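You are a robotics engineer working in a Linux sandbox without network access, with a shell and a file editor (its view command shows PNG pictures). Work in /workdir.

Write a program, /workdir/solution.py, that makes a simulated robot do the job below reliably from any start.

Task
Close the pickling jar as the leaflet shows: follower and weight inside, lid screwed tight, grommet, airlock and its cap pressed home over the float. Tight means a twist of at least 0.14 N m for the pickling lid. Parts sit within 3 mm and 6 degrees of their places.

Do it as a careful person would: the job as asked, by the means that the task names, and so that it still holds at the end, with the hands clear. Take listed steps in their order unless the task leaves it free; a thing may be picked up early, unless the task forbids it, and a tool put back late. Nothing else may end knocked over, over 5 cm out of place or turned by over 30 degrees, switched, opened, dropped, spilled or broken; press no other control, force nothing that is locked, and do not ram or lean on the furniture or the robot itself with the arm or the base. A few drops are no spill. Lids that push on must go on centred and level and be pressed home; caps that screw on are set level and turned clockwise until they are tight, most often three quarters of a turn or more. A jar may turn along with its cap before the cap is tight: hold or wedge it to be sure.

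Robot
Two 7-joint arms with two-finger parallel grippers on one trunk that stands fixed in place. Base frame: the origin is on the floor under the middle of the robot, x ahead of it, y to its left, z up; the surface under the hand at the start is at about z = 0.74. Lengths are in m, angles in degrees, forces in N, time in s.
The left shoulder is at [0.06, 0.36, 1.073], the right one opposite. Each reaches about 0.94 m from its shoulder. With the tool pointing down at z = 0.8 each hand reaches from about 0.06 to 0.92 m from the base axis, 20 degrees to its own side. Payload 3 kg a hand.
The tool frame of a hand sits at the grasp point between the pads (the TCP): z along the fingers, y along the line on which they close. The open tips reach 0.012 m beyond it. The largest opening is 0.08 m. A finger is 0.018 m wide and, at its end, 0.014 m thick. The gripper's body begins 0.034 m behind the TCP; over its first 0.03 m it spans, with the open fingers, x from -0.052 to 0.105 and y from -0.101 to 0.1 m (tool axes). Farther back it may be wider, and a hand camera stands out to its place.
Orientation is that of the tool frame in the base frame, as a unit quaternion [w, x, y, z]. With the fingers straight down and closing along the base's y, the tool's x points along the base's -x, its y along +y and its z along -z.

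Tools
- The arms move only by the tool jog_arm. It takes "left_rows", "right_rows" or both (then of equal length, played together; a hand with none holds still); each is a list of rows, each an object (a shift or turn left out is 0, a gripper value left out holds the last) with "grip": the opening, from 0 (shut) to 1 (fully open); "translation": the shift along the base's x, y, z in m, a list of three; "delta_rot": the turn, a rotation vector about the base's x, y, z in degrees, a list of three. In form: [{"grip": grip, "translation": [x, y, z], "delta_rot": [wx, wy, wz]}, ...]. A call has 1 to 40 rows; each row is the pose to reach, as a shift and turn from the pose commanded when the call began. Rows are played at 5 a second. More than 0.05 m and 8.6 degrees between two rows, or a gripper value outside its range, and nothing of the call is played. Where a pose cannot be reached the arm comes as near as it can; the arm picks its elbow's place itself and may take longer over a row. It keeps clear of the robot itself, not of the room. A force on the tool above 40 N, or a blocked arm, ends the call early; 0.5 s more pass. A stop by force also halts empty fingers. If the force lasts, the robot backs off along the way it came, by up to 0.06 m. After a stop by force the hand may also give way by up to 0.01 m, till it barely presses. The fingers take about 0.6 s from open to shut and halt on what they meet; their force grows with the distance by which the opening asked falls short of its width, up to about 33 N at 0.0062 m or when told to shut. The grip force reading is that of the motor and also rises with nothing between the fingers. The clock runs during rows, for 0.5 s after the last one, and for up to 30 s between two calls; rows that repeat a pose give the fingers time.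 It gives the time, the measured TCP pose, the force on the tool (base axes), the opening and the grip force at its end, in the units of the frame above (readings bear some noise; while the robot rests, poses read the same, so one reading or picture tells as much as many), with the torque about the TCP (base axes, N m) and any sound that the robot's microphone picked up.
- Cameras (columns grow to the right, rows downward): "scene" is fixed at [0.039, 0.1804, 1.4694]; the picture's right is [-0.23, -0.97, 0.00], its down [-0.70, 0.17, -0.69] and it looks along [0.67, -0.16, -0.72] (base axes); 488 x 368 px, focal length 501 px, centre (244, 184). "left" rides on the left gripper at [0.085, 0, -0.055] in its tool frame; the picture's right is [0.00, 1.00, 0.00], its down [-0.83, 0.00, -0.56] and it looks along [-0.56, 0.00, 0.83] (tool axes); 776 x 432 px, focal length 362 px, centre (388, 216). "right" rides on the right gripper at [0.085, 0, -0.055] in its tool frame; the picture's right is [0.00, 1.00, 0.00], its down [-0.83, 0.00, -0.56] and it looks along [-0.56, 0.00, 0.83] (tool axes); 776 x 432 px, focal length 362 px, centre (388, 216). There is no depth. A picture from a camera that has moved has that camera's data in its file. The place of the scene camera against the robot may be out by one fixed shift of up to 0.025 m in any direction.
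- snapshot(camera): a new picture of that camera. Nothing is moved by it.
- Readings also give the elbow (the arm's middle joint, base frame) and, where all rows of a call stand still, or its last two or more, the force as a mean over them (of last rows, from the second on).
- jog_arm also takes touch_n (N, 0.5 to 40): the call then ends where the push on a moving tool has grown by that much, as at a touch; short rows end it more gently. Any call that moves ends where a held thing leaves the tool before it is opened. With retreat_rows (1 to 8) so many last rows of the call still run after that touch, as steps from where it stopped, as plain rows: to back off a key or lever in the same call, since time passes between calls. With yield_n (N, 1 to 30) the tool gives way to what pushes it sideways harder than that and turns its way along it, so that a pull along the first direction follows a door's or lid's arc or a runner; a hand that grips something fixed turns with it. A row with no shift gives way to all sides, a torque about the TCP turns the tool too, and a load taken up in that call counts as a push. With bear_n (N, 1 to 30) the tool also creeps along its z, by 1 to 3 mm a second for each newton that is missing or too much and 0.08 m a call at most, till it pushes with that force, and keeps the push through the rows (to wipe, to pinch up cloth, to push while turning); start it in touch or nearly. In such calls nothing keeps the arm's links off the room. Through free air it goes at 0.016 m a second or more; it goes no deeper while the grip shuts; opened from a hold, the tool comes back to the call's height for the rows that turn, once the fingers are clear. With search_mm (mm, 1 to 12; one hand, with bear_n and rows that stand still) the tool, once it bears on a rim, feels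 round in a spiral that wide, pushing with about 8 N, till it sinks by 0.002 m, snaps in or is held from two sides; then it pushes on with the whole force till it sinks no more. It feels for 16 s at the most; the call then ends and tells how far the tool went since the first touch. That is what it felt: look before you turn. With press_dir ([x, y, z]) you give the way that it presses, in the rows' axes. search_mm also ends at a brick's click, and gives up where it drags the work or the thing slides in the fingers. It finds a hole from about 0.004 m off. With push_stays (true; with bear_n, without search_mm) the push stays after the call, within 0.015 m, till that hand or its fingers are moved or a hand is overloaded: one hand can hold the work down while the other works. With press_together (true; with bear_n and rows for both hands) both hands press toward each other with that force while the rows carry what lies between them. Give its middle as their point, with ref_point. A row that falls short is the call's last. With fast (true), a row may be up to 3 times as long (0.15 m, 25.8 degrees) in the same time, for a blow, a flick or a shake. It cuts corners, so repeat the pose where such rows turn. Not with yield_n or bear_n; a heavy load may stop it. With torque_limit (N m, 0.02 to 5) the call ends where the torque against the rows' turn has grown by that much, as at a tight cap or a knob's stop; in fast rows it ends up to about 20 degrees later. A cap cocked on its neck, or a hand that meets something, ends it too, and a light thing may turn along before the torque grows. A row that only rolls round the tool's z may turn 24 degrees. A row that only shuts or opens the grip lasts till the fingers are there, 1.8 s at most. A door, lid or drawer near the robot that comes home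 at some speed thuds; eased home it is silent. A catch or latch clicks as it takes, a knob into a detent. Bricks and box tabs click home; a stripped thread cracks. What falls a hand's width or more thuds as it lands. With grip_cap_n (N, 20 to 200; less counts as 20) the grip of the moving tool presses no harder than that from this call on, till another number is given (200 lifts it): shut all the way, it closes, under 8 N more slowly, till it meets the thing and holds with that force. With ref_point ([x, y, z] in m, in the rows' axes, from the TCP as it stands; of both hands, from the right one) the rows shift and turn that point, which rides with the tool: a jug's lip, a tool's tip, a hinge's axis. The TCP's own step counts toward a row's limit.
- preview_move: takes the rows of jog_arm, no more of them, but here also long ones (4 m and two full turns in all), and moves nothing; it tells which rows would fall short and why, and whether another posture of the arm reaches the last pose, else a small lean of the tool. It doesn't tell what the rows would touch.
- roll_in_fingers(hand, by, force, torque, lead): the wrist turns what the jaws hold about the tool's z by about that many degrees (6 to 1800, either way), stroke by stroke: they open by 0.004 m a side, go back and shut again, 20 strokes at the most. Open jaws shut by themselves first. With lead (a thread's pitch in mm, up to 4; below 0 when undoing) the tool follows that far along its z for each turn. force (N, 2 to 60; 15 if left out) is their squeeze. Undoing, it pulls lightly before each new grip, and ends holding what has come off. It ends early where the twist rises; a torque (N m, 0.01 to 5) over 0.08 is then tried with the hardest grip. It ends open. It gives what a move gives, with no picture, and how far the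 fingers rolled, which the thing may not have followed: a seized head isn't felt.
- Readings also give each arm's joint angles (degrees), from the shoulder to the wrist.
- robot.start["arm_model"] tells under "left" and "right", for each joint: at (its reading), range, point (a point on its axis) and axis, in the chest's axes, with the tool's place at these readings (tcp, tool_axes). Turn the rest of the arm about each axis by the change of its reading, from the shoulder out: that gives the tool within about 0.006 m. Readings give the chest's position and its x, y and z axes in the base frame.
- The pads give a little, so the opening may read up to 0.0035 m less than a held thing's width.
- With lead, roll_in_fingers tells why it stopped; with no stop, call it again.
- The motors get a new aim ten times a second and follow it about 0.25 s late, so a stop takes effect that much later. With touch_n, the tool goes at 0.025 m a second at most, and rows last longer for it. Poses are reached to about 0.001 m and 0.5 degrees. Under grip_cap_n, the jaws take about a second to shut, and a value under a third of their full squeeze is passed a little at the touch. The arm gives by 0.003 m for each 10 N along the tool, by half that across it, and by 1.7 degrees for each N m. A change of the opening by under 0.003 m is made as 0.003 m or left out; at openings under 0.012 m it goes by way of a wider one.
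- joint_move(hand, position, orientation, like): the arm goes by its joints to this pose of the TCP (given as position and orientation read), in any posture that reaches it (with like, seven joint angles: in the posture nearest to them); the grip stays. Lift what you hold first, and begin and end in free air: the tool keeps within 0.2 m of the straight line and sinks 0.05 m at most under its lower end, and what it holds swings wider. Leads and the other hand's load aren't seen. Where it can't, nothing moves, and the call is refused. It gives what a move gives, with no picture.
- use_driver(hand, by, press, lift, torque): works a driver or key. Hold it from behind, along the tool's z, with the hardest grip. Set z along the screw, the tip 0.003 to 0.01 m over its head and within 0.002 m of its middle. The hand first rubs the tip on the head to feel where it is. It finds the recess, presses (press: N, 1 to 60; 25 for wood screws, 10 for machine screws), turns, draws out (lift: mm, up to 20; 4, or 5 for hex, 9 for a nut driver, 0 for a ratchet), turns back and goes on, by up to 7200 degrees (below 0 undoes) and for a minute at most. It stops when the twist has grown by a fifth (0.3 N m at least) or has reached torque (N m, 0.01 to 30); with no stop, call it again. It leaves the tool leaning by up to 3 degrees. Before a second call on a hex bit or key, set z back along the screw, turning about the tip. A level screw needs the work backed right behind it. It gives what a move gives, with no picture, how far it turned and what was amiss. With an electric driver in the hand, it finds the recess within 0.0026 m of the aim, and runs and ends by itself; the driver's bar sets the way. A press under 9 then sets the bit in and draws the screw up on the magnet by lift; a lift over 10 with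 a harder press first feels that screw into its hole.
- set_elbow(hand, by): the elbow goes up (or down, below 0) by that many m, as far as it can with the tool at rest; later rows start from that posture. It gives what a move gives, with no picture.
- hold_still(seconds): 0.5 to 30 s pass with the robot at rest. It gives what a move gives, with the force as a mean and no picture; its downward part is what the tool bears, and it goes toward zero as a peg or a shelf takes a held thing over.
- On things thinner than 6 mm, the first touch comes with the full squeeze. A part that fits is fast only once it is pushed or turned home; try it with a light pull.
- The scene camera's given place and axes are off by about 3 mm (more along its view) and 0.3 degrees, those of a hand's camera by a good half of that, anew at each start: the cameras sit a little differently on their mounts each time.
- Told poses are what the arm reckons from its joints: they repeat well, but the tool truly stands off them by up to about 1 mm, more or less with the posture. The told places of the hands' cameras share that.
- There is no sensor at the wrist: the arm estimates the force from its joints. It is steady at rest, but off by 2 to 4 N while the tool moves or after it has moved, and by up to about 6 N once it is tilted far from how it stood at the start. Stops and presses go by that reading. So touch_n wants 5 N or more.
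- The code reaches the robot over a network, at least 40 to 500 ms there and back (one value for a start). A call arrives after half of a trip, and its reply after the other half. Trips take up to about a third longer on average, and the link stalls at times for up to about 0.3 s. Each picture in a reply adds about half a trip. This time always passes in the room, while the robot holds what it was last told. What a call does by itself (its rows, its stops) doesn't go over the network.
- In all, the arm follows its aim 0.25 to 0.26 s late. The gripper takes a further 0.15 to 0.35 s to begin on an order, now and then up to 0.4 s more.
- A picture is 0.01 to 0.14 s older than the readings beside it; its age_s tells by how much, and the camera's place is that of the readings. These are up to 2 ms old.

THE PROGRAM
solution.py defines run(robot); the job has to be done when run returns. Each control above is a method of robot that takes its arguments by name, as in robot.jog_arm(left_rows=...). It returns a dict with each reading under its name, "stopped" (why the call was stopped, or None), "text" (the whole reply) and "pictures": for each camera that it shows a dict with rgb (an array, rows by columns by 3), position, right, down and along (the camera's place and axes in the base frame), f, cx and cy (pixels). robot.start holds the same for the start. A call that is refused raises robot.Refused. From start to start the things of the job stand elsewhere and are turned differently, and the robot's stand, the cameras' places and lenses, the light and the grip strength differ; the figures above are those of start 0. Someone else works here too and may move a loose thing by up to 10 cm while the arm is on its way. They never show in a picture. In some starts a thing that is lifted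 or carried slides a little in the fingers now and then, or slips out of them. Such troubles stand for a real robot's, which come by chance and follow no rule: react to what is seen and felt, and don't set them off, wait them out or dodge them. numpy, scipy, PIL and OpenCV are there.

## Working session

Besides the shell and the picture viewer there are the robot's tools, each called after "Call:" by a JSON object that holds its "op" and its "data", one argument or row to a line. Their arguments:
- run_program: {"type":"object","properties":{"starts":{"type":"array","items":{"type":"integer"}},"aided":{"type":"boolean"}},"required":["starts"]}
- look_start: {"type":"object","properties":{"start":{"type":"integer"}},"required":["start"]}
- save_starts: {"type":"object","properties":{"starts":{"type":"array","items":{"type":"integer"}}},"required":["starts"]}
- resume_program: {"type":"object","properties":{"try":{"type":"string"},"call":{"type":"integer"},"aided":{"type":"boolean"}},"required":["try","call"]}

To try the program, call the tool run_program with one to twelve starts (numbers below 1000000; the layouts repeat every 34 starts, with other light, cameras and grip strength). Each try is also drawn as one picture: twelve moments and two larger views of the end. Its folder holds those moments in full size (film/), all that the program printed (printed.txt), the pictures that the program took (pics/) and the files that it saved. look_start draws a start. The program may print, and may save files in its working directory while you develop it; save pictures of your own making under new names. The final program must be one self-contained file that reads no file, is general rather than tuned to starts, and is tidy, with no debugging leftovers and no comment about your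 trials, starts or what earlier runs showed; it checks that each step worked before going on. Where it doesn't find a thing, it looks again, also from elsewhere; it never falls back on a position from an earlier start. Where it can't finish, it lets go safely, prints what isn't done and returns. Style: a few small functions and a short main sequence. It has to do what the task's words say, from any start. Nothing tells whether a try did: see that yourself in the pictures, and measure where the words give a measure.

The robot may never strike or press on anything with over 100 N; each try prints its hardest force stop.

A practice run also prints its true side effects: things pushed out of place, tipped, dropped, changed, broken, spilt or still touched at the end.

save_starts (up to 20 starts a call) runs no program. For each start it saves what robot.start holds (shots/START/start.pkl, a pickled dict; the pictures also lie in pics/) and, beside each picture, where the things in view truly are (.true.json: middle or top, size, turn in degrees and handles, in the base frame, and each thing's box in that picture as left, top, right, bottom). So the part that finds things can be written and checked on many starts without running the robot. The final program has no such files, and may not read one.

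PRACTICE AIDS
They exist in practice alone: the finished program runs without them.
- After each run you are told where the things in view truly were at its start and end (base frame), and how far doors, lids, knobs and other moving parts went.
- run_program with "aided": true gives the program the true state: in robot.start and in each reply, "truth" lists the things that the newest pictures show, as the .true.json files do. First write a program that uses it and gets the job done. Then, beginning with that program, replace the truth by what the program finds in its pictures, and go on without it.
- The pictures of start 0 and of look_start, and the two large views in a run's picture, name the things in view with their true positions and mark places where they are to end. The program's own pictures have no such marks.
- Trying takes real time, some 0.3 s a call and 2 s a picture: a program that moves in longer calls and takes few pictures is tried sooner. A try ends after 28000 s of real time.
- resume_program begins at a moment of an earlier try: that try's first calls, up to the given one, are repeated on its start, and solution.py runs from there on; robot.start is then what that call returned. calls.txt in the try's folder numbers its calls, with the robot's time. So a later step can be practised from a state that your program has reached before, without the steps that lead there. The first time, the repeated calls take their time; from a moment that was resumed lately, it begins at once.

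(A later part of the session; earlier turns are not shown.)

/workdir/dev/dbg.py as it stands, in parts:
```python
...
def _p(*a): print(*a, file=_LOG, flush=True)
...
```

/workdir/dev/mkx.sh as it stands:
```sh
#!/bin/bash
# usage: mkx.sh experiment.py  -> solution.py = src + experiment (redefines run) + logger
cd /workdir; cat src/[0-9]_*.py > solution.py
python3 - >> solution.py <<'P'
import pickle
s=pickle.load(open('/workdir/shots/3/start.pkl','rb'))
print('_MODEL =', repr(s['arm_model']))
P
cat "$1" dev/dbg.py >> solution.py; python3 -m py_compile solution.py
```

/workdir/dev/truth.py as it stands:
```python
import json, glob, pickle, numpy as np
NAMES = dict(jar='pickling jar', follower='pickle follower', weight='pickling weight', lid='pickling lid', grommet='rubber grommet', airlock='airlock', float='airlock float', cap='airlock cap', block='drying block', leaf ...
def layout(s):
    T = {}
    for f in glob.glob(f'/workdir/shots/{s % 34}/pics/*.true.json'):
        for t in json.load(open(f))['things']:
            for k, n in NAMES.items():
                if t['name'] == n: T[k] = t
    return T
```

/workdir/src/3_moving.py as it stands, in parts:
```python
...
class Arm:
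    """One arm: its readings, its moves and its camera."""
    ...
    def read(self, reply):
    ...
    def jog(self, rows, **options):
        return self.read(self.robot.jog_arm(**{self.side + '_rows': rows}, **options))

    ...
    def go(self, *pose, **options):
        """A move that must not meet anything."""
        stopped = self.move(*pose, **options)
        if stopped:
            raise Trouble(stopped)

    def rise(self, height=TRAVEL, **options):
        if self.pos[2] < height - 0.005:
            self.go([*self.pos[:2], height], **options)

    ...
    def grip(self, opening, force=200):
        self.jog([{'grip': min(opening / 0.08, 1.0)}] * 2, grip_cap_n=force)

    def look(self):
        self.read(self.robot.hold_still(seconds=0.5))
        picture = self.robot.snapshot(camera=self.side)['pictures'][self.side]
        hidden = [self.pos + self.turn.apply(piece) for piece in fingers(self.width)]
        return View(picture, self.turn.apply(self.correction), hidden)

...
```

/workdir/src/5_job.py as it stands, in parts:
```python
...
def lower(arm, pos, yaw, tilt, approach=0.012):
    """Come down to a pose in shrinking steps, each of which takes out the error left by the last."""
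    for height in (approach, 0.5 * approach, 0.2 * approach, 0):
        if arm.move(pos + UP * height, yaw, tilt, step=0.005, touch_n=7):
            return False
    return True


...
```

```bash
cd /workdir && for d in $(ls -d runs/* | tail -1); do cat $d/out.txt; echo;echo; done
```

```text
tap 0.01 z965.4 F[1,0,2] T[0.04,0.09,-0.1] snap 
down 20 z964.2 F[-5,-3,29] T[0.04,0.12,-0.07] pop 
hold z964.2 F[-4,-3,29] T[0.03,0.16,-0.01]  
down 2 z964.1 F[-5,-3,32] T[0.04,0.18,-0.05]  
up 22 z965.2 F[1,-1,1] T[0.11,-0.02,0.1]  
down 3 z964.6 F[1,-1,4] T[0.09,0.06,0.11]  
down 3 z964.6 F[0,-2,9] T[0.09,0.09,0.14]  
down 3 z964.6 F[-1,-2,13] T[0.02,0.1,0.15]  
down 3 z964.4 F[-2,-2,17] T[0.0,0.09,0.08]  
down 3 z964.4 F[-3,-2,22] T[-0.04,0.11,0.08]  
down 3 z964.4 F[-4,-2,26] T[-0.01,0.13,0.07]  
down 3 z964.3 F[-4,-4,31] T[-0.02,0.15,0.1]  
up z988.6 F[0,-2,-1] T[0.21,0.04,-0.07]  
```

```bash
cd /workdir && cat > dev/x1.py <<'E'
def run(robot):
    arm = Arm(robot, 'right')
    arm.read(robot.hold_still(seconds=0.5))
    for depth, n in ((0.010, 2), (0.02, 2), (0.02, 14), (0.025, 3), (0.03, 3)):
        arm.jog([{'translation': [0, 0, -depth * t]} for t in (0.5, *[1] * n, 0.5, 0)])
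    p = np.array([0.7824, -0.1124, 0.9545])
    arm.rise(1.0)
    arm.go([*p[:2], 0.99], arm.yaw, 0, opening=0.057)
    lower(arm, p, arm.yaw, 0)
    arm.grip(0, 20)
    for k in range(3):
        arm.jog([{'translation': [0, 0, 0.003]}] * 2)
    arm.look()
    _p({k: _T[k]['centre'][2] for k in ('jar', 'lid', 'grommet', 'airlock', 'cap')})
E
dev/mkx.sh dev/x1.py
```

```text
(no output)
```

Call:
{"op": "resume_program", "data": {
  "try": "runs/017_start10",
  "call": 297,
  "aided": true
}}

```text
start 10: the program ran to its end; ended at 554 s after 18 calls; force stops 1, the hardest at 44 N; side effects: pj cap is still touched; picture: runs/030_start10/film.png
truly, at the start (base frame, m): pickling jar middle [0.78, -0.111, 0.81], turned -99.0 degrees; pickle follower middle [0.839, 0.078, 0.755], turned -164.0 degrees; pickling weight middle [0.634, -0.152, 0.749], turned 164.0 degrees; airlock float middle [0.501, -0.187, 0.755], turned -167.0 degrees; pickling lid middle [0.702, 0.071, 0.751], turned 31.0 degrees; rubber grommet middle [0.491, -0.022, 0.749], turned 59.0 degrees; airlock middle [0.548, -0.112, 0.777], turned 147.0 degrees; airlock cap middle [0.678, -0.074, 0.746], turned -16.0 degrees; pickling jar leaflet middle [0.725, -0.374, 0.873], turned 178.0 degrees; drying block middle [0.548, -0.112, 0.75], turned 147.0 degrees
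truly, at the end (base frame, m): pickling jar middle [0.783, -0.112, 0.818], turned -128.0 degrees; pickle follower middle [0.783, -0.112, 0.871], turned -66.0 degrees; pickling weight middle [0.783, -0.112, 0.869], turned -136.0 degrees; airlock float middle [0.786, -0.112, 0.937], turned -95.0 degrees; pickling lid middle [0.783, -0.113, 0.886], turned -3.0 degrees; rubber grommet middle [0.783, -0.112, 0.898], turned 82.0 degrees; airlock middle [0.783, -0.113, 0.924], turned -133.0 degrees; airlock cap middle [0.783, -0.113, 0.955], turned 77.0 degrees; pickling jar leaflet middle [0.725, -0.374, 0.873], turned 178.0 degrees; drying block middle [0.548, -0.112, 0.75], turned 147.0 degrees
```

```bash
cd /workdir && for d in $(ls -d runs/* | tail -1); do grep -av 'snap$\|touch_n\|END' $d/log.txt | sed 's/yaw.*F \[/F [/' | cut -c1-350; grep -a heard $d/log.txt | cut -c1-150; done
```

```text
#3 530.5 r [0.7825, -0.1124, 0.9649] F [-0.2, -0.2, 0.6] Tz -0.07 w 0.0 g 27.3 
#4 534.7 r [0.782, -0.1131, 0.9653] F [0.1, -0.9, 0.0] Tz -0.08 w 0.0 g 27.1 
#5 536.7 r [0.7823, -0.1126, 0.9653] F [0.2, -2.1, 1.0] Tz 0.07 w 0.0 g 27.9 
#6 538.1 r [0.7854, -0.1116, 0.9648] F [3.6, -1.4, 4.6] Tz 0.07 w 0.0007 g 1.4  stops so far: 1, the hardest at 44 N stopped in row 4 (right hand): the force on the tool passed its limit at 44 N (the readings are from after the stop); the commanded pose is now the measured one
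#7 539.3 r [0.7851, -0.1112, 0.9987] F [0.2, -2.8, 2.0] Tz 0.08 w 0.0 g 0.0  stops so far: 1, the hardest at 44 N
#8 540.7 r [0.7826, -0.113, 0.9902] F [-0.6, -3.1, 2.4] Tz 0.03 w 0.057 g 0.0  stops so far: 1, the hardest at 44 N
#13 548.2 r [0.7822, -0.1125, 0.9544] F [0.0, -1.4, 1.5] Tz 0.14 w 0.0403 g 20.7 {'grip_cap_n': 20} stops so far: 1, the hardest at 44 N
#14 549.4 r [0.7821, -0.1127, 0.9545] F [-0.1, -1.4, -5.2] Tz 0.12 w 0.0403 g 20.5  stops so far: 1, the hardest at 44 N
#15 550.5 r [0.7825, -0.1125, 0.9579] F [0.0, -1.4, -6.8] Tz 0.13 w 0.0403 g 20.6  stops so far: 1, the hardest at 44 N
#16 551.8 r [0.7831, -0.1127, 0.9635] F [-0.3, -1.6, -7.0] Tz 0.13 w 0.0403 g 21.1  stops so far: 1, the hardest at 44 N
#17 553.0 l [0.2504, 0.4193, 1.3027] F [-1.0, 1.7, -1.7] Tz -0.1 w 0.0241 g 0.0 {'seconds': 0.5} stops so far: 1, the hardest at 44 N
{'jar': 0.818, 'lid': 0.886, 'grommet': 0.898, 'airlock': 0.924, 'cap': 0.955}
#2 528.7 r [0.7821, -0.1124, 0.9654] yaw 109.1 tilt -0.2,-0.0 F [1.4, -0.3, 1.7] Tz -0.1 w 0.0 g 27.3  heard: snap
```

```bash
cd /workdir && cat > dev/x1.py <<'E'
def run(robot):
    arm = Arm(robot, 'right')
    arm.read(robot.hold_still(seconds=0.5))
    p0, yaw = arm.pos.copy(), arm.yaw
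    for off in ((0, 0), (0.002, 0), (-0.002, 0.002), (0, -0.003)):
        lower(arm, p0 + [*off, 0.002], yaw, 0, approach=0.008)
        r = arm.jog([{}] * 3, bear_n=8, search_mm=5)
        _p(r['text'].split('\n')[-1][:400])
        arm.look()
        _p('   ', off, {k: (_T[k]['centre'], _T[k]['tilt']) for k in ('jar', 'grommet', 'airlock', 'cap') if k in _T})
        arm.jog([{'translation': [0, 0, 0.004 * k]} for k in range(1, 9)])
E
dev/mkx.sh dev/x1.py
```

```text
(no output)
```

Call:
{"op": "resume_program", "data": {
  "try": "runs/017_start10",
  "call": 229,
  "aided": true
}}

```text
start 10: the program ran to its end; ended at 503 s after 33 calls; force stops 0; side effects: pj airlock is still touched; picture: runs/031_start10/film.png
truly, at the start (base frame, m): pickling jar middle [0.78, -0.111, 0.81], turned -99.0 degrees; pickle follower middle [0.839, 0.078, 0.755], turned -164.0 degrees; pickling weight middle [0.634, -0.152, 0.749], turned 164.0 degrees; airlock float middle [0.501, -0.187, 0.755], turned -167.0 degrees; pickling lid middle [0.702, 0.071, 0.751], turned 31.0 degrees; rubber grommet middle [0.491, -0.022, 0.749], turned 59.0 degrees; airlock middle [0.548, -0.112, 0.777], turned 147.0 degrees; airlock cap middle [0.678, -0.074, 0.746], turned -16.0 degrees; pickling jar leaflet middle [0.725, -0.374, 0.873], turned 178.0 degrees; drying block middle [0.548, -0.112, 0.75], turned 147.0 degrees
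truly, at the end (base frame, m): pickling jar middle [0.782, -0.112, 0.81], turned -127.0 degrees; pickle follower middle [0.78, -0.112, 0.863], turned -67.0 degrees; pickling weight middle [0.781, -0.112, 0.861], turned -137.0 degrees; airlock float middle [0.501, -0.187, 0.755], turned -167.0 degrees; pickling lid middle [0.782, -0.112, 0.878], turned -2.0 degrees; rubber grommet middle [0.782, -0.112, 0.89], turned 83.0 degrees; airlock middle [0.785, -0.119, 0.959], turned -125.0 degrees; airlock cap middle [0.678, -0.074, 0.746], turned -16.0 degrees; pickling jar leaflet middle [0.725, -0.374, 0.873], turned 178.0 degrees; drying block middle [0.548, -0.112, 0.75], turned 147.0 degrees
```

```bash
cd /workdir && for d in $(ls -d runs/* | tail -1); do grep -av 'snap$\|touch_n\|END\| l \[' $d/log.txt | sed 's/yaw.*F \[/F [/' | cut -c1-420; done
```

```text
#6 428.8 r [0.7827, -0.1125, 0.9422] F [0.5, -1.6, 2.7] Tz -0.04 w 0.0339 g 18.0 {'bear_n': 8, 'search_mm': 5} the right tool went since the first touch: [-0.0003, 0.0004, -0.014] stopped in row 3 (right hand): it sank and bears again, or is held from two sides; the commanded pose is now the measured one
stopped in row 3 (right hand): it sank and bears again, or is held from two sides; the commanded pose is now the measured one
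    (0, 0) {'jar': ([0.782, -0.112, 0.81], 0), 'grommet': ([0.782, -0.112, 0.89], 0), 'airlock': ([0.782, -0.113, 0.917], 0), 'cap': ([0.678, -0.074, 0.746], 0)}
#9 433.0 r [0.7827, -0.1123, 0.9742] F [0.7, -1.0, -0.1] Tz -0.07 w 0.0339 g 17.2 
#14 445.2 r [0.7814, -0.1113, 0.9419] F [-0.4, -3.5, 2.4] Tz 0.0 w 0.0339 g 17.8 {'bear_n': 8, 'search_mm': 5} the right tool went since the first touch: [-0.0028, 0.002, -0.015] stopped in row 3 (right hand): it sank and bears again, or is held from two sides; the commanded pose is now the measured one
stopped in row 3 (right hand): it sank and bears again, or is held from two sides; the commanded pose is now the measured one
    (0.002, 0) {'jar': ([0.782, -0.112, 0.81], 0), 'grommet': ([0.782, -0.112, 0.89], 0), 'airlock': ([0.782, -0.112, 0.918], 1), 'cap': ([0.678, -0.074, 0.746], 0)}
#17 449.4 r [0.7814, -0.1111, 0.9731] F [-0.5, -1.4, 0.2] Tz 0.19 w 0.0339 g 17.6 
#22 472.2 r [0.7846, -0.107, 0.9415] F [-3.5, -5.1, 9.1] Tz -0.02 w 0.0339 g 17.6 {'bear_n': 8, 'search_mm': 5} the right tool went since the first touch: [0.0037, 0.0036, -0.0002]
chest axes: [[1.0, 0.0, 0.0003], [0.0, 1.0, 0.0], [-0.0003, 0.0, 1.0]]
    (-0.002, 0.002) {'jar': ([0.783, -0.111, 0.811], 2), 'grommet': ([0.785, -0.11, 0.891], 2), 'airlock': ([0.785, -0.108, 0.918], 2), 'cap': ([0.678, -0.074, 0.746], 0)}
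#25 476.4 r [0.7859, -0.1074, 0.9691] F [0.1, -2.4, 1.3] Tz 0.11 w 0.0339 g 17.6 
#30 498.2 r [0.7856, -0.1195, 0.9537] F [-0.7, -4.0, 11.3] Tz 0.06 w 0.0339 g 17.2 {'bear_n': 8, 'search_mm': 5} the right tool went since the first touch: [0.0037, -0.0033, -0.0017]
chest axes: [[1.0, 0.0, 0.0003], [0.0, 1.0, 0.0001], [-0.0003, -0.0001, 1.0]]
    (0, -0.003) {'jar': ([0.782, -0.112, 0.81], 0), 'grommet': ([0.782, -0.112, 0.89], 0), 'airlock': ([0.786, -0.119, 0.932], 0), 'cap': ([0.678, -0.074, 0.746], 0)}
#33 502.4 r [0.7846, -0.1184, 0.981] F [0.4, -1.0, 0.2] Tz 0.12 w 0.0339 g 17.3 
```

```bash
cd /workdir && grep -a "bear_n': 20" runs/017_start8/log.txt | tail -10 | cut -c1-100; cat > dev/x1.py <<'E'
def run(robot):
    arm = Arm(robot, 'right')
    arm.read(robot.hold_still(seconds=0.5))
    out = []
    def step(by, bear):
        r = arm.jog([{'delta_rot': [0, 0, -a * by / 15]} for a in (5, 10, 15, 15, 15, 15)], bear_n=bear)
        before, z = arm.torque[2], arm.pos[2]
        arm.grip(0.078)
        after = arm.torque[2]
        arm.look()
        out.append(f"by {by} bear {bear} z {z} Tz {before} -> {after} twist {before - after:.2f} jar {_T['jar']['yaw']} lid {_T['lid']['yaw']} rel {(_T['lid']['yaw'] - _T['jar']['yaw']) % 360} {_T['jar']['centre']} {r.get('heard', '')}")
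        arm.grip(0)
    for bear in (20,) * 6 + (30,) * 4: step(15, bear)
    for k in range(4): step(-2, 30)
    open('out.txt', 'w').write('\n'.join(out))
E
dev/mkx.sh dev/x1.py; grep -a -m1 -o "'yaw[^,]*," runs/031_start10/log.txt; python3 -c "
import sys; sys.path.insert(0,'dev')
from truth import layout; print(layout(8)['jar'])"
```

```text
#183 313.0 r [0.7956, -0.1128, 0.8838] yaw -17.2 tilt -0.5,-0.0 F [-2.1, 0.6, 18.9] Tz 0.01 w 0.0605
#184 314.7 r [0.7965, -0.1133, 0.8838] yaw -32.0 tilt -0.4,-0.0 F [-0.7, 1.8, 20.4] Tz 0.1 w 0.0605 
#185 316.5 r [0.7977, -0.1148, 0.8836] yaw -47.2 tilt -0.2,0.1 F [4.1, -2.1, 20.8] Tz 0.16 w 0.0605 
#186 318.2 r [0.7971, -0.1157, 0.8833] yaw -62.0 tilt 0.1,0.1 F [-3.9, -4.0, 21.1] Tz 0.01 w 0.0605 
#187 320.0 r [0.7971, -0.1153, 0.8834] yaw -77.1 tilt 0.3,0.2 F [0.8, -4.2, 20.2] Tz 0.23 w 0.0605 g
#196 338.8 r [0.799, -0.1151, 0.8836] yaw -166.4 tilt 0.3,0.0 F [-4.4, 0.0, 19.9] Tz 0.12 w 0.0605 g
#197 340.5 r [0.7993, -0.1151, 0.8836] yaw 178.4 tilt 0.7,-0.1 F [0.2, 0.4, 20.3] Tz 0.17 w 0.0605 g
#198 342.3 r [0.8006, -0.1161, 0.8836] yaw 163.1 tilt 0.5,-0.2 F [0.0, -3.3, 20.7] Tz 0.21 w 0.0601 
#199 344.0 r [0.8003, -0.1165, 0.8836] yaw 148.1 tilt 0.4,-0.2 F [0.7, -1.9, 20.3] Tz 0.2 w 0.0601 g
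#200 345.8 r [0.7996, -0.1163, 0.8835] yaw 133.5 tilt 0.3,-0.2 F [-2.0, -4.4, 19.9] Tz 0.45 w 0.0601
{'name': 'pickling jar', 'centre': [0.826, -0.104, 0.81], 'size': [0.084, 0.084, 0.14], 'yaw': -105.0, 'tilt': 0, 'foot_top_z': [0.74, 0.88], 'box': [167, 250, 257, 346]}
```

```bash
cd /workdir; ls; ls src dev runs | head -100; wc -l src/*; cat mk.sh; cat dev/mkx.sh
```

```text
__pycache__
dev
mk.sh
pics
runs
shots
solution.py
src
start0
v
dev:
ba.py
ba2.py
base.py
close.py
col.py
d1.py
d2.py
dbg.py
dz.py
e1.py
e2.py
e3.py
e4.py
hand.py
m1.py
m2.py
m3.py
mkx.sh
mlib.py
mont.py
motion.py
oval.py
reach.py
rz.py
sheet.py
stat.py
study.py
sv.py
t_spot.py
tab.py
truth.py
vision.py
x1.py
x2.py
zoom.py

runs:
002_start1
004_start0
005_start18
005_start26
005_start6
006_start18
006_start26
006_start6
007_start31
008_start31
009_start17
010_start17
011_start17
012_start17
013_start34
013_start42
013_start58
014_start40
014_start48
014_start49
014_start51
014_start60
015_start51
016_start51
017_start0
017_start10
017_start13
017_start3
017_start5
017_start8
018_start10
019_start10
020_start10
021_start10
022_start10
023_start10
024_start10
025_start10
026_start10
027_start10
028_start5
029_start10
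030_start10
031_start10

src:
1_facts.py
2_seeing.py
3_moving.py
4_bench.py
5_job.py
   51 src/1_facts.py
  160 src/2_seeing.py
  121 src/3_moving.py
  122 src/4_bench.py
  229 src/5_job.py
  683 total
#!/bin/bash
cd /workdir; cat src/[0-9]_*.py > solution.py; [ "$1" = final ] || cat dev/dbg.py >> solution.py; python3 -m py_compile solution.py
#!/bin/bash
# usage: mkx.sh experiment.py  -> solution.py = src + experiment (redefines run) + logger
cd /workdir; cat src/[0-9]_*.py > solution.py
python3 - >> solution.py <<'P'
import pickle
s=pickle.load(open('/workdir/shots/3/start.pkl','rb'))
print('_MODEL =', repr(s['arm_model']))
P
cat "$1" dev/dbg.py >> solution.py; python3 -m py_compile solution.py
```

```bash
cd /workdir; cat src/1_facts.py src/2_seeing.py
```

```text
"""Close the pickling jar: follower, weight, lid, grommet, airlock, float and cap, in the leaflet's order."""
from collections import namedtuple

import cv2
import numpy as np
from scipy.optimize import minimize
from scipy.spatial.transform import Rotation as Rot

TABLE = 0.74
TRAVEL = 1.03
UP = np.array([0.0, 0.0, 1.0])

# Every part is a solid of revolution. All lengths here are in mm.
# profile: (radius, height) corners; colour: ranges of hue, saturation and brightness against the table;
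# grip: (width, height of the pads' middle); rest, seat: height of its foot over the table, loose and in place.
Part = namedtuple('Part', 'profile colour grip rest seat')
PARTS = dict(
    jar=Part([(0, 0), (42, 2), (42, 89), (40.5, 93), (38.4, 96.6), (33, 101.5), (27, 105.5), (27.05, 140),
              (23.65, 140), (23.65, 108), (0, 108)], ((20, 52), (0.13, 9), (-9, 9)), (54, 131), 0, 0),
    follower=Part([(0, 0), (21, 0), (21.85, 3.2), (6, 3.2), (6, 28.5), (4.5, 30), (0, 30)],
                  ((-180, 180), (0, 0.06), (0.05, 9)), (12, 28), 0, 108),
    weight=Part([(6.7, 0), (19, 0), (21, 2), (21, 16), (19, 18), (8.7, 18), (6.7, 16)],
                ((172, 195), (0.13, 9), (-9, 9)), (42, 19), 0, 111.3),
    lid=Part([(8, 0), (30.7, 0), (30, 16.3), (12.2, 16.3), (12, 22.1), (8.7, 22.1), (8, 14)],
             ((152, 174), (0.13, 9), (-9, 0.1)), (62, 12), 0, 127),
    grommet=Part([(4.5, 0), (7, 0), (8, 1), (8, 8), (13.05, 8), (13.05, 17), (12, 18), (6, 18), (4.5, 16.5)],
                 ((-52, -22), (0.42, 9), (-9, 9)), (26, 19), 0, 141),
    airlock=Part([(0, 0), (4.5, 0), (4.5, 16.2), (17, 16.2), (17, 66), (14.5, 66), (14.5, 19), (4, 19), (4, 57),
                  (3, 58), (0, 58)], ((115, 170), (0.045, 0.22), (0, 9)), (34, 54), 4, 143),
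    float=Part([(0, 0), (10.08, 0), (10.08, 29), (9, 30), (0, 30)],
               ((-100, -65), (0.45, 9), (-9, 9)), (20, 32), 0, 174),
    cap=Part([(0, 0), (20.5, 0), (20.5, 11.5), (19.5, 12.5), (0, 12.5)],
             ((-18, 12), (0.45, 9), (-9, 9)), (41, 11), 0, 200))
TABLE_COLOUR = ((55, 85), (0.17, 0.34), (-9, 9))
PAPER_COLOUR = ((-180, 180), (0, 0.08), (-0.1, 9))
LEAFLET_WIDTH, LEAFLET_HEIGHT, LEAFLET_LEAN = 0.42, 0.265, 30

# The stretch of table that is searched, as a grid of cells.
CELL = 0.003
GRID = np.stack(np.meshgrid(np.arange(0.18, 1.06, CELL), np.arange(-0.5, 0.5, CELL), indexing='ij'), -1)


class Trouble(Exception):
    """A step did not work."""


def size(name):
    """A part's radius and height in m."""
    return np.max(PARTS[name].profile, 0) / 1000


# ---------------------------------------------------------------- seeing

def sample(image, pixels):
    """The image's values at an array of (column, row) places; zero outside it."""
    flat = np.float32(pixels).reshape(-1, pixels.shape[-2], 2)
    return cv2.remap(image, flat, None, cv2.INTER_LINEAR).reshape(*pixels.shape[:-1], *image.shape[2:])


class View:
    """A hand camera's picture, with its colours and edges."""

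    def __init__(self, picture, correction, hidden):
        self.eye = np.array(picture['position'], float) + correction
        self.axes = np.array([picture[key] for key in ('right', 'down', 'along')], float).T
        self.focal, self.centre = picture['f'], np.array([picture['cx'], picture['cy']]) - 0.5
        rgb = cv2.GaussianBlur(np.float32(picture['rgb']), (0, 0), 0.7)
        lab = cv2.cvtColor(rgb / 255, cv2.COLOR_RGB2Lab)
        gx, gy = (cv2.Scharr(lab, -1, dx, 1 - dx, scale=1 / 32) for dx in (1, 0))
        self.gradients = np.dstack([(gx * gx).sum(2), (gx * gy).sum(2), (gy * gy).sum(2)])
        # The purple table serves as the reference for white balance and brightness.
        r, g, b = np.moveaxis(np.log(rgb + 8), -1, 0)
        tones = np.dstack([r - g, b - g, (r + g + b) / 3])
        purple = (b - g > 0.1) & (r - g > 0) & (b - r > 0.04)
        table = np.median(tones[purple], 0) if purple.mean() > 0.03 else np.array([0.1, 0.21, 4.8])
        u, v, self.light = np.moveaxis(tones - table + [0.09, 0.23, 0], -1, 0)
        self.hue, self.saturation = np.degrees(np.arctan2(v, u)), np.hypot(u, v)
        self.open = np.ones(g.shape, np.float32)
        for points in hidden:
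            cv2.fillConvexPoly(self.open, self.hull(points), 0)

    def project(self, points):
        local = (points - self.eye) @ self.axes
        return self.centre + self.focal * local[..., :2] / np.maximum(local[..., 2:], 1e-3)

    def hull(self, points):
        return cv2.convexHull(np.int32(self.project(points).round()))

    def mask(self, colour):
        (h0, h1), (s0, s1), (l0, l1) = colour
        return self.open * (((self.hue - h0) % 360 <= h1 - h0) & (s0 <= self.saturation) & (self.saturation <= s1)
                            & (l0 <= self.light) & (self.light <= l1))

    def plan(self, image, height):
        """The image as it lies on the search grid at this height."""
        return sample(image, self.project(np.dstack([GRID, np.full(GRID.shape[:2], height)])))

    def edges(self, points, tangents):
        """How clearly an edge runs through each point along its tangent."""
        at = self.project(points)
        way = self.project(points + 1e-4 * tangents) - at
        u, v = np.moveaxis(way / (np.linalg.norm(way, axis=-1, keepdims=True) + 1e-9), -1, 0)
        xx, xy, yy = np.moveaxis(sample(self.gradients, at), -1, 0)
        across = np.maximum(v * v * xx - 2 * u * v * xy + u * u * yy, 0)
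        return np.log1p(across / (1 + 4 * np.maximum(xx + yy - across, 0))) / 2


def share(views, colour, height):
    """Per grid cell: the share of the views that show this colour there, and how many see the cell."""
    seen = sum(view.plan(view.open, height) for view in views)
    return sum(view.plan(view.mask(colour), height) for view in views) / np.maximum(seen, 1), seen


def ring_mean(image, inner, outer):
    k = np.arange(-int(outer / CELL) - 1, int(outer / CELL) + 2) * CELL
    radius = np.hypot(k, k[:, None])
    kernel = np.float32((inner <= radius) & (radius <= outer))
    return cv2.filter2D(image, -1, kernel / kernel.sum())


def spot(name, views, allowed=True):
    """Where a loose part's colour fills a disc of its size best, and how well."""
    radius, height = size(name)
    colour, _ = share(views, PARTS[name].colour, TABLE + (0.003 if name == 'follower' else 0.75 * height))
    score = ring_mean(colour, 0, 0.85 * radius) - 1.5 * ring_mean(colour, radius + 0.006, radius + 0.016)
    score = cv2.GaussianBlur(score, (0, 0), 1) * allowed
    return GRID[np.unravel_index(score.argmax(), score.shape)], score.max()


def find_leaflet(views):
    """The middle of the leaflet's lower edge, the way that it faces, and how well that fits."""
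    paper, table = share(views, PAPER_COLOUR, TABLE)[0], share(views, TABLE_COLOUR, TABLE)[0]
    k = np.arange(-85, 86) * CELL
    best = (None, None, -1)
    for angle in np.radians(np.arange(0, 360, 2)):
        ahead = k[:, None] * np.cos(angle) + k * np.sin(angle)
        aside = abs(k[:, None] * np.sin(angle) - k * np.cos(angle)) - LEAFLET_WIDTH / 2
        strip = abs(ahead + 0.012) < 0.012
        zones = (paper, strip & (aside < 0)), (table, (abs(ahead - 0.012) < 0.012) & (aside < 0)), \
            (table + 0.2, strip & (abs(aside - 0.015) < 0.015))
        score = np.prod([cv2.filter2D(image, -1, np.float32(zone) / zone.sum()) for image, zone in zones], 0)
        if score.max() > best[2]:
            best = GRID[np.unravel_index(score.argmax(), score.shape)], np.array([np.cos(angle), np.sin(angle)]), score.max()
    return best


def outline(name, eye):
    """Points on a part's edges that can be seen from eye, and their tangents; all in the part's own axes."""
    corners = np.array(PARTS[name].profile) / 1000
    points, tangents = [], []
    for (r0, z0), (r, z), (r1, z1) in zip(np.roll(corners, 1, 0), corners, np.roll(corners, -1, 0)):
        if r > 0 and abs(np.angle(complex(r1 - r, z1 - z) / complex(r - r0, z - z0), deg=True)) > 40:
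            a = np.linspace(0, 2 * np.pi, int(30 + 2500 * r), endpoint=False)
            points.append(np.c_[r * np.cos(a), r * np.sin(a), np.full(len(a), z)])
            tangents.append(np.c_[-np.sin(a), np.cos(a), np.zeros(len(a))])
        grazing = (r - (r1 - r) / (z1 - z) * (z - eye[2])) / np.hypot(*eye[:2]) if z1 > z + 0.003 else 2
        if abs(grazing) < 1:
            for a in np.arctan2(eye[1], eye[0]) + np.arccos(grazing) * np.array([1, -1]):
                low, high = np.array([[r * np.cos(a), r * np.sin(a), z], [r1 * np.cos(a), r1 * np.sin(a), z1]])
                points.append(np.linspace(low, high, int((z1 - z) / 0.002) + 2)[1:-1])
                tangents.append(np.tile((high - low) / np.linalg.norm(high - low), (len(points[-1]), 1)))
    points, tangents = np.vstack(points), np.vstack(tangents)
    solid = cv2.erode(cv2.fillPoly(np.zeros((1500, 500), np.uint8), [np.int32(corners * 1e4)], 1), np.ones((5, 5)))
    rays = (eye - points) / np.linalg.norm(eye - points, axis=1, keepdims=True)
    x, y, z = np.moveaxis(points[:, None] + rays[:, None] * np.arange(0.001, 0.12, 0.001)[:, None], -1, 0)
    seen = ~sample(solid, np.dstack([np.hypot(x, y), z]) * 1e4).any(1)
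    return points[seen], tangents[seen]


Match = namedtuple('Match', 'foot turn clarity colour')


def match(name, views, foot, spread, turn=Rot.identity()):
    """Fit a part's edges to the views. spread: how far to search along its x, y, z (mm) and about its y (degrees)."""
    spread, pivot = np.array(spread, float), UP * PARTS[name].grip[1] / 1000
    pixel = 1000 * min(np.linalg.norm(view.eye - foot - pivot) / view.focal for view in views)
    steps = np.array([1.5 * pixel, 1.5 * pixel, 4 * pixel, 3])

    def poses(shifts):
        turns = turn * Rot.from_euler('y', shifts[:, 3:], degrees=True)
        return foot + turn.apply(shifts[:, :3] / 1000 + pivot) - turns.apply(pivot), turns

    def outlines(shift):
        feet, turns = poses(shift[None])
        return [outline(name, turns[0].inv().apply(view.eye - feet[0])) for view in views]

    def scores(shifts):
        feet, turns = poses(shifts)
        axes = turns.inv().as_matrix()
        return np.mean([view.edges(feet[:, None] + points @ axes, tangents @ axes).mean(1)
                        for view, (points, tangents) in zip(views, shapes)], 0)

    shapes = outlines(np.zeros(4))
    grid = np.stack(np.meshgrid(*[np.arange(-n, n + 1) for n in spread // steps]), -1).reshape(-1, 4) * steps
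    rough = np.concatenate([scores(grid[i:i + 1000]) for i in range(0, len(grid), 1000)])
    best, free = grid[rough.argmax()], np.diag(steps)[spread > 0]
    shapes = outlines(best)
    simplex = np.vstack([np.zeros(len(free)), 0.6 * np.eye(len(free))])
    fine = minimize(lambda x: -scores((best + x @ free)[None])[0], simplex[0], method='Nelder-Mead',
                    options=dict(initial_simplex=simplex, xatol=0.02, fatol=1e-3))
    feet, turns = poses((best + fine.x @ free)[None])
    colour = np.mean([coloured(name, view, feet[0] + turns[0].apply(points)) for view, (points, _) in zip(views, shapes)])
    return Match(feet[0], turns[0], -fine.fun, colour)


def coloured(name, view, points):
    """The share of the picture round these points that has the part's colour."""
    inside = cv2.fillConvexPoly(np.zeros_like(view.open), view.hull(points), 1)
    return (inside * view.mask(PARTS[name].colour)).sum() / max((inside * view.open).sum(), 1)
```

```bash
cd /workdir; cat src/3_moving.py src/4_bench.py
```

```text
# ---------------------------------------------------------------- moving

def attitude(yaw, tilt=0.0):
    """The tool pointing down, its camera looking along yaw; tilt raises the camera's side."""
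    return Rot.from_euler('yz', [180 + tilt, yaw], degrees=True)


def box(x, y, z, step=0.012):
    return np.stack(np.meshgrid(*[np.linspace(a, b, int((b - a) / step) + 2) for a, b in (x, y, z)]), -1).reshape(-1, 3)


def fingers(opening):
    """Points on the fingers in tool axes: tip and shank of each."""
    half = opening / 2
    tip = box((-0.01, 0.01), (half, half + 0.015), (-0.006, 0.013))
    shank = np.vstack([tip[tip[:, 2] < 0], box((-0.012, 0.012), (half + 0.005, half + 0.034), (-0.034, -0.028))])
    return [piece * [1, side, 1] for side in (1, -1) for piece in (tip, shank)]


PAD, TIP = 0.0035, 0.0125  # the pads' middle and the finger tips, beyond the TCP
HAND = np.vstack([box((-0.023, 0.023), (-0.104, 0.104), (-0.045, -0.034)),
                  box((-0.034, 0.034), (-0.104, 0.104), (-0.125, -0.07), 0.02),
                  box((-0.054, -0.03), (-0.015, 0.015), (-0.082, -0.044), 0.02),
                  box((0.074, 0.112), (-0.015, 0.015), (-0.084, -0.047), 0.02)])


class Arm:
    """One arm: its readings, its moves and its camera."""

    def __init__(self, robot, side):
        start, model = robot.start, robot.start['arm_model'][side]
        self.robot, self.side = robot, side
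        self.shoulder = np.array(start['chest position']) + np.array(model['point'][1]) @ np.array(start['chest axes'])
        self.sense = np.sign(model['axis'][6][2])
        self.rolls = np.sort(self.sense * np.array(model['range'][6])) + [20, -20]
        self.correction, self.calibrated, self.holding = np.zeros(3), False, None
        self.read(start)

    def bearing(self, point):
        return np.degrees(np.arctan2(point[1] - self.shoulder[1], point[0] - self.shoulder[0]))

    def read(self, reply):
        self.pos, self.force, self.torque, self.width, quaternion = (
            np.array(reply[f'{self.side}_{key}']) for key in ('position', 'force', 'wrist_torque', 'width', 'orientation'))
        self.turn = Rot.from_quat(np.roll(quaternion, -1))
        x, y, _ = self.turn.as_matrix().T
        wound = self.bearing(self.pos) + self.sense * reply[self.side + '_joint angles'][6]
        self.yaw = wound + (np.degrees(np.arctan2(-y[0], y[1])) - wound + 180) % 360 - 180
        self.tilt = np.degrees(np.arcsin(x[2]))
        return reply

    def jog(self, rows, **options):
        return self.read(self.robot.jog_arm(**{self.side + '_rows': rows}, **options))

    def move(self, pos, yaw=None, tilt=None, opening=None, step=0.03, **options):
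        """Go straight to a pose. Returns why the move was stopped, if it was."""
        turn = np.array([0 if yaw is None else yaw - self.yaw, 0 if tilt is None else tilt - self.tilt])
        shift = np.array(pos) - self.pos
        count = int(max(np.linalg.norm(shift) / step, np.linalg.norm(turn) / 7.5)) + 1
        if count > 40:
            yaw, tilt = [self.yaw, self.tilt] + turn
            return (self.move(self.pos + shift / 2, *([yaw, tilt] - turn / 2), opening, step, **options)
                    or self.move(pos, yaw, tilt, opening, step, **options))
        grip = {} if opening is None else {'grip': min(opening / 0.08, 1.0)}
        rows = [{'translation': list(t * shift), **grip,
                 'delta_rot': list((attitude(*([self.yaw, self.tilt] + t * turn)) * self.turn.inv()).as_rotvec(degrees=True))}
                for t in np.arange(1, count + 1) / count]
        return self.jog(rows, **options)['stopped']

    def go(self, *pose, **options):
        """A move that must not meet anything."""
        stopped = self.move(*pose, **options)
        if stopped:
            raise Trouble(stopped)

    def rise(self, height=TRAVEL, **options):
        if self.pos[2] < height - 0.005:
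            self.go([*self.pos[:2], height], **options)

    def travel(self, pos, yaw, tilt=0.0, opening=None):
        """Go up, across and down to a pose."""
        self.rise()
        self.go([*pos[:2], max(TRAVEL, pos[2])], yaw, tilt, opening)
        if pos[2] < TRAVEL:
            self.go(pos, yaw, tilt, step=0.02)

    def park(self):
        home = self.shoulder + [0.19, 0.06 * np.sign(self.shoulder[1]), 0.23]
        if np.linalg.norm(self.pos - home) > 0.02:
            self.rise(TRAVEL + 0.06)
            self.go(home, 0, 0)

    def grip(self, opening, force=200):
        self.jog([{'grip': min(opening / 0.08, 1.0)}] * 2, grip_cap_n=force)

    def look(self):
        self.read(self.robot.hold_still(seconds=0.5))
        picture = self.robot.snapshot(camera=self.side)['pictures'][self.side]
        hidden = [self.pos + self.turn.apply(piece) for piece in fingers(self.width)]
        return View(picture, self.turn.apply(self.correction), hidden)

    def links(self, pos, yaw, tilt):
        """Points along the wrist and the arm with their radii, or None where the pose is out of reach."""
        along = attitude(yaw, tilt).apply(UP)
        hub = pos - 0.207 * along
        inward = self.shoulder - hub
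        inward -= along * (inward @ along)
        wrist = hub + 0.088 * inward / np.linalg.norm(inward)
        span = self.shoulder - wrist
        stretch = np.linalg.norm(span)
        if stretch > 0.711:
            return None
        forearm = (0.393 ** 2 - 0.327 ** 2 + stretch ** 2) / (2 * stretch)
        rise = UP - span * span[2] / stretch ** 2
        elbow = wrist + span * forearm / stretch + rise / np.linalg.norm(rise) * np.sqrt(max(0.393 ** 2 - forearm ** 2, 0))
        return np.vstack([pos - 0.15 * along, hub, np.linspace(wrist, elbow, 8)]), np.r_[0.05, 0.05, np.full(8, 0.075)]

    def reaches(self, pos, yaw=0.0, tilt=0.0):
        return all(self.links(np.array([*pos[:2], z]), yaw, tilt) for z in (pos[2], TRAVEL))


# ---------------------------------------------------------------- knowing where things are

Grasp = namedtuple('Grasp', 'gap arm yaw tilt')
SURVEY = [((0.40, 0.02, 1.2), -15, 10), ((0.42, 0.04, 1.2), -90, 22), ((0.64, 0.02, 1.17), -90, 22),
          ((0.62, 0.15, 1.17), -140, 15)]
SECOND_SURVEY = [((0.45, -0.1, 1.15), -110, 30), ((0.7, 0.15, 1.12), -60, 15), ((0.45, 0.2, 1.15), -30, 20)]


def resting(name, xy):
    return np.array([*xy[:2], TABLE + PARTS[name].rest / 1000])


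def opening_for(name):
    return min(PARTS[name].grip[0] / 1000 + 0.016, 0.08)


def grasp_point(name, foot, yaw, tilt):
    """The TCP for holding an upright part; a tilted pad is raised by what its corner dips."""
    dip = 0.009 * (np.cos(np.radians(tilt)) + abs(np.sin(np.radians(tilt))) - 1)
    return foot + UP * (PARTS[name].grip[1] / 1000 + dip) - attitude(yaw, tilt).apply(UP * PAD)


class Bench:
    """The table as last seen: the feet of the jar and of the loose parts, the leaflet, and what is on the jar."""

    def __init__(self, robot):
        self.arms = [Arm(robot, 'left'), Arm(robot, 'right')]
        self.loose, self.stack, self.feet = list(PARTS), ['jar'], {}
        self.leaflet = self.block = self.bare = None

    def use(self, arm):
        for other in self.arms:
            if other is not arm:
                other.park()
        return arm

    def seat(self, name):
        return self.feet['jar'] + UP * PARTS[name].seat / 1000

    def survey(self):
        """Look over the whole table, from more places if something is missing."""
        arm, views = self.use(self.arms[0]), []
        arm.rise(TRAVEL + 0.06)
        for stations in (SURVEY, SECOND_SURVEY):
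            for station in stations:
                arm.go(*station, opening=0.08)
                views.append(arm.look())
            *leaflet, fit = find_leaflet(views)
            self.leaflet = leaflet if fit > 0.3 else self.leaflet
            self.bare = share(views, TABLE_COLOUR, TABLE)[0]
            self.feet = {}
            self.notice(views)
            if len(self.feet) == len(self.loose) and self.leaflet:
                break
        if 'jar' not in self.feet:
            raise Trouble('the jar is not to be seen')

    def notice(self, views):
        """Note the places of the loose things that these views show; returns their names."""
        allowed, found = np.ones(GRID.shape[:2], bool), []
        if self.leaflet:
            allowed = self.leaflet_gap(np.dstack([GRID, np.full(allowed.shape, TABLE)])) > 0.005
        for name in sorted(self.loose, key=lambda name: -PARTS[name].colour[1][0]):
            xy, score = spot(name, views, allowed)
            if score > 0.35:
                search = 22 if name == 'jar' else 9
                seen = match(name, views, resting(name, xy), (search, search, 0, 0))
                if seen.clarity > 0.4:
                    self.feet[name] = seen.foot
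                    allowed &= np.linalg.norm(GRID - seen.foot[:2], axis=-1) > size(name)[0] + 0.005
                    found.append(name)
        if 'airlock' in found:
            self.block = self.feet['airlock']
        return found

    def leaflet_gap(self, points):
        edge, facing = self.leaflet
        offset, height, lean = points[..., :2] - edge, points[..., 2] - TABLE, np.radians(LEAFLET_LEAN)
        return np.max([offset @ facing * np.cos(lean) + height * np.sin(lean), height - LEAFLET_HEIGHT,
                       abs(offset @ [-facing[1], facing[0]]) - LEAFLET_WIDTH / 2], 0)

    def columns(self, without):
        """The things on the table as upright cylinders: foot, radius, height."""
        things = [(foot, *size(name)) for name, foot in self.feet.items() if name not in (without, 'jar')]
        if without != 'jar':
            things += [(self.feet['jar'], 0.042, 0.1), (self.feet['jar'], 0.028, 0.14)]
            things += [(self.seat(name), *size(name)) for name in self.stack[1:]]
        return things + ([] if self.block is None else [(self.block, 0.043, 0.016)])

    def gap(self, arm, name, foot, yaw, tilt):
        """The least room round the hand and arm as they take the part there; None if out of reach."""
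        pos = grasp_point(name, foot, yaw, tilt)
        if not arm.reaches(pos, yaw, tilt):
            return None
        hand = pos + attitude(yaw, tilt).apply(np.vstack([HAND, *fingers(opening_for(name))]))
        links, radii = arm.links(pos, yaw, tilt)
        points, radii = np.vstack([hand, links]), np.r_[np.zeros(len(hand)), radii]
        gaps = [np.r_[hand[:len(HAND), 2] - TABLE, np.ones(len(points) - len(HAND))]]
        if self.leaflet:
            gaps.append(self.leaflet_gap(points))
        for base, radius, height in self.columns(name):
            out, over = np.linalg.norm(points[:, :2] - base[:2], axis=1) - radius, points[:, 2] - base[2] - height
            gaps.append(np.where((out > 0) & (over > 0), np.hypot(out, over), np.maximum(out, over)))
        return (np.min(gaps, 0) - radii).min()

    def grasps(self, name, foot, arms, tilts=(0,)):
        """The ways to take a part, the best first."""
        options = []
        for arm in arms:
            for roll in np.arange(arm.rolls[0], arm.rolls[1] + 1, 9):
                for tilt in tilts:
                    gap = self.gap(arm, name, foot, arm.bearing(foot) + roll, tilt)
                    if gap is not None:
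                        merit = min(gap, 0.015) + 0.003 * arm.calibrated - 1e-5 * abs(roll) - 1e-4 * abs(tilt) + 0.02 * min(gap, 0.04)
                        options.append((merit, Grasp(gap, arm, arm.bearing(foot) + roll, tilt)))
        return [grasp for _, grasp in sorted(options, key=lambda option: -option[0])]

    def builders(self, jar=None):
        """The arms that can work over the jar with the tool upright."""
        return [arm for arm in self.arms if arm.reaches((self.feet['jar'] if jar is None else jar) + 0.13 * UP)]
```

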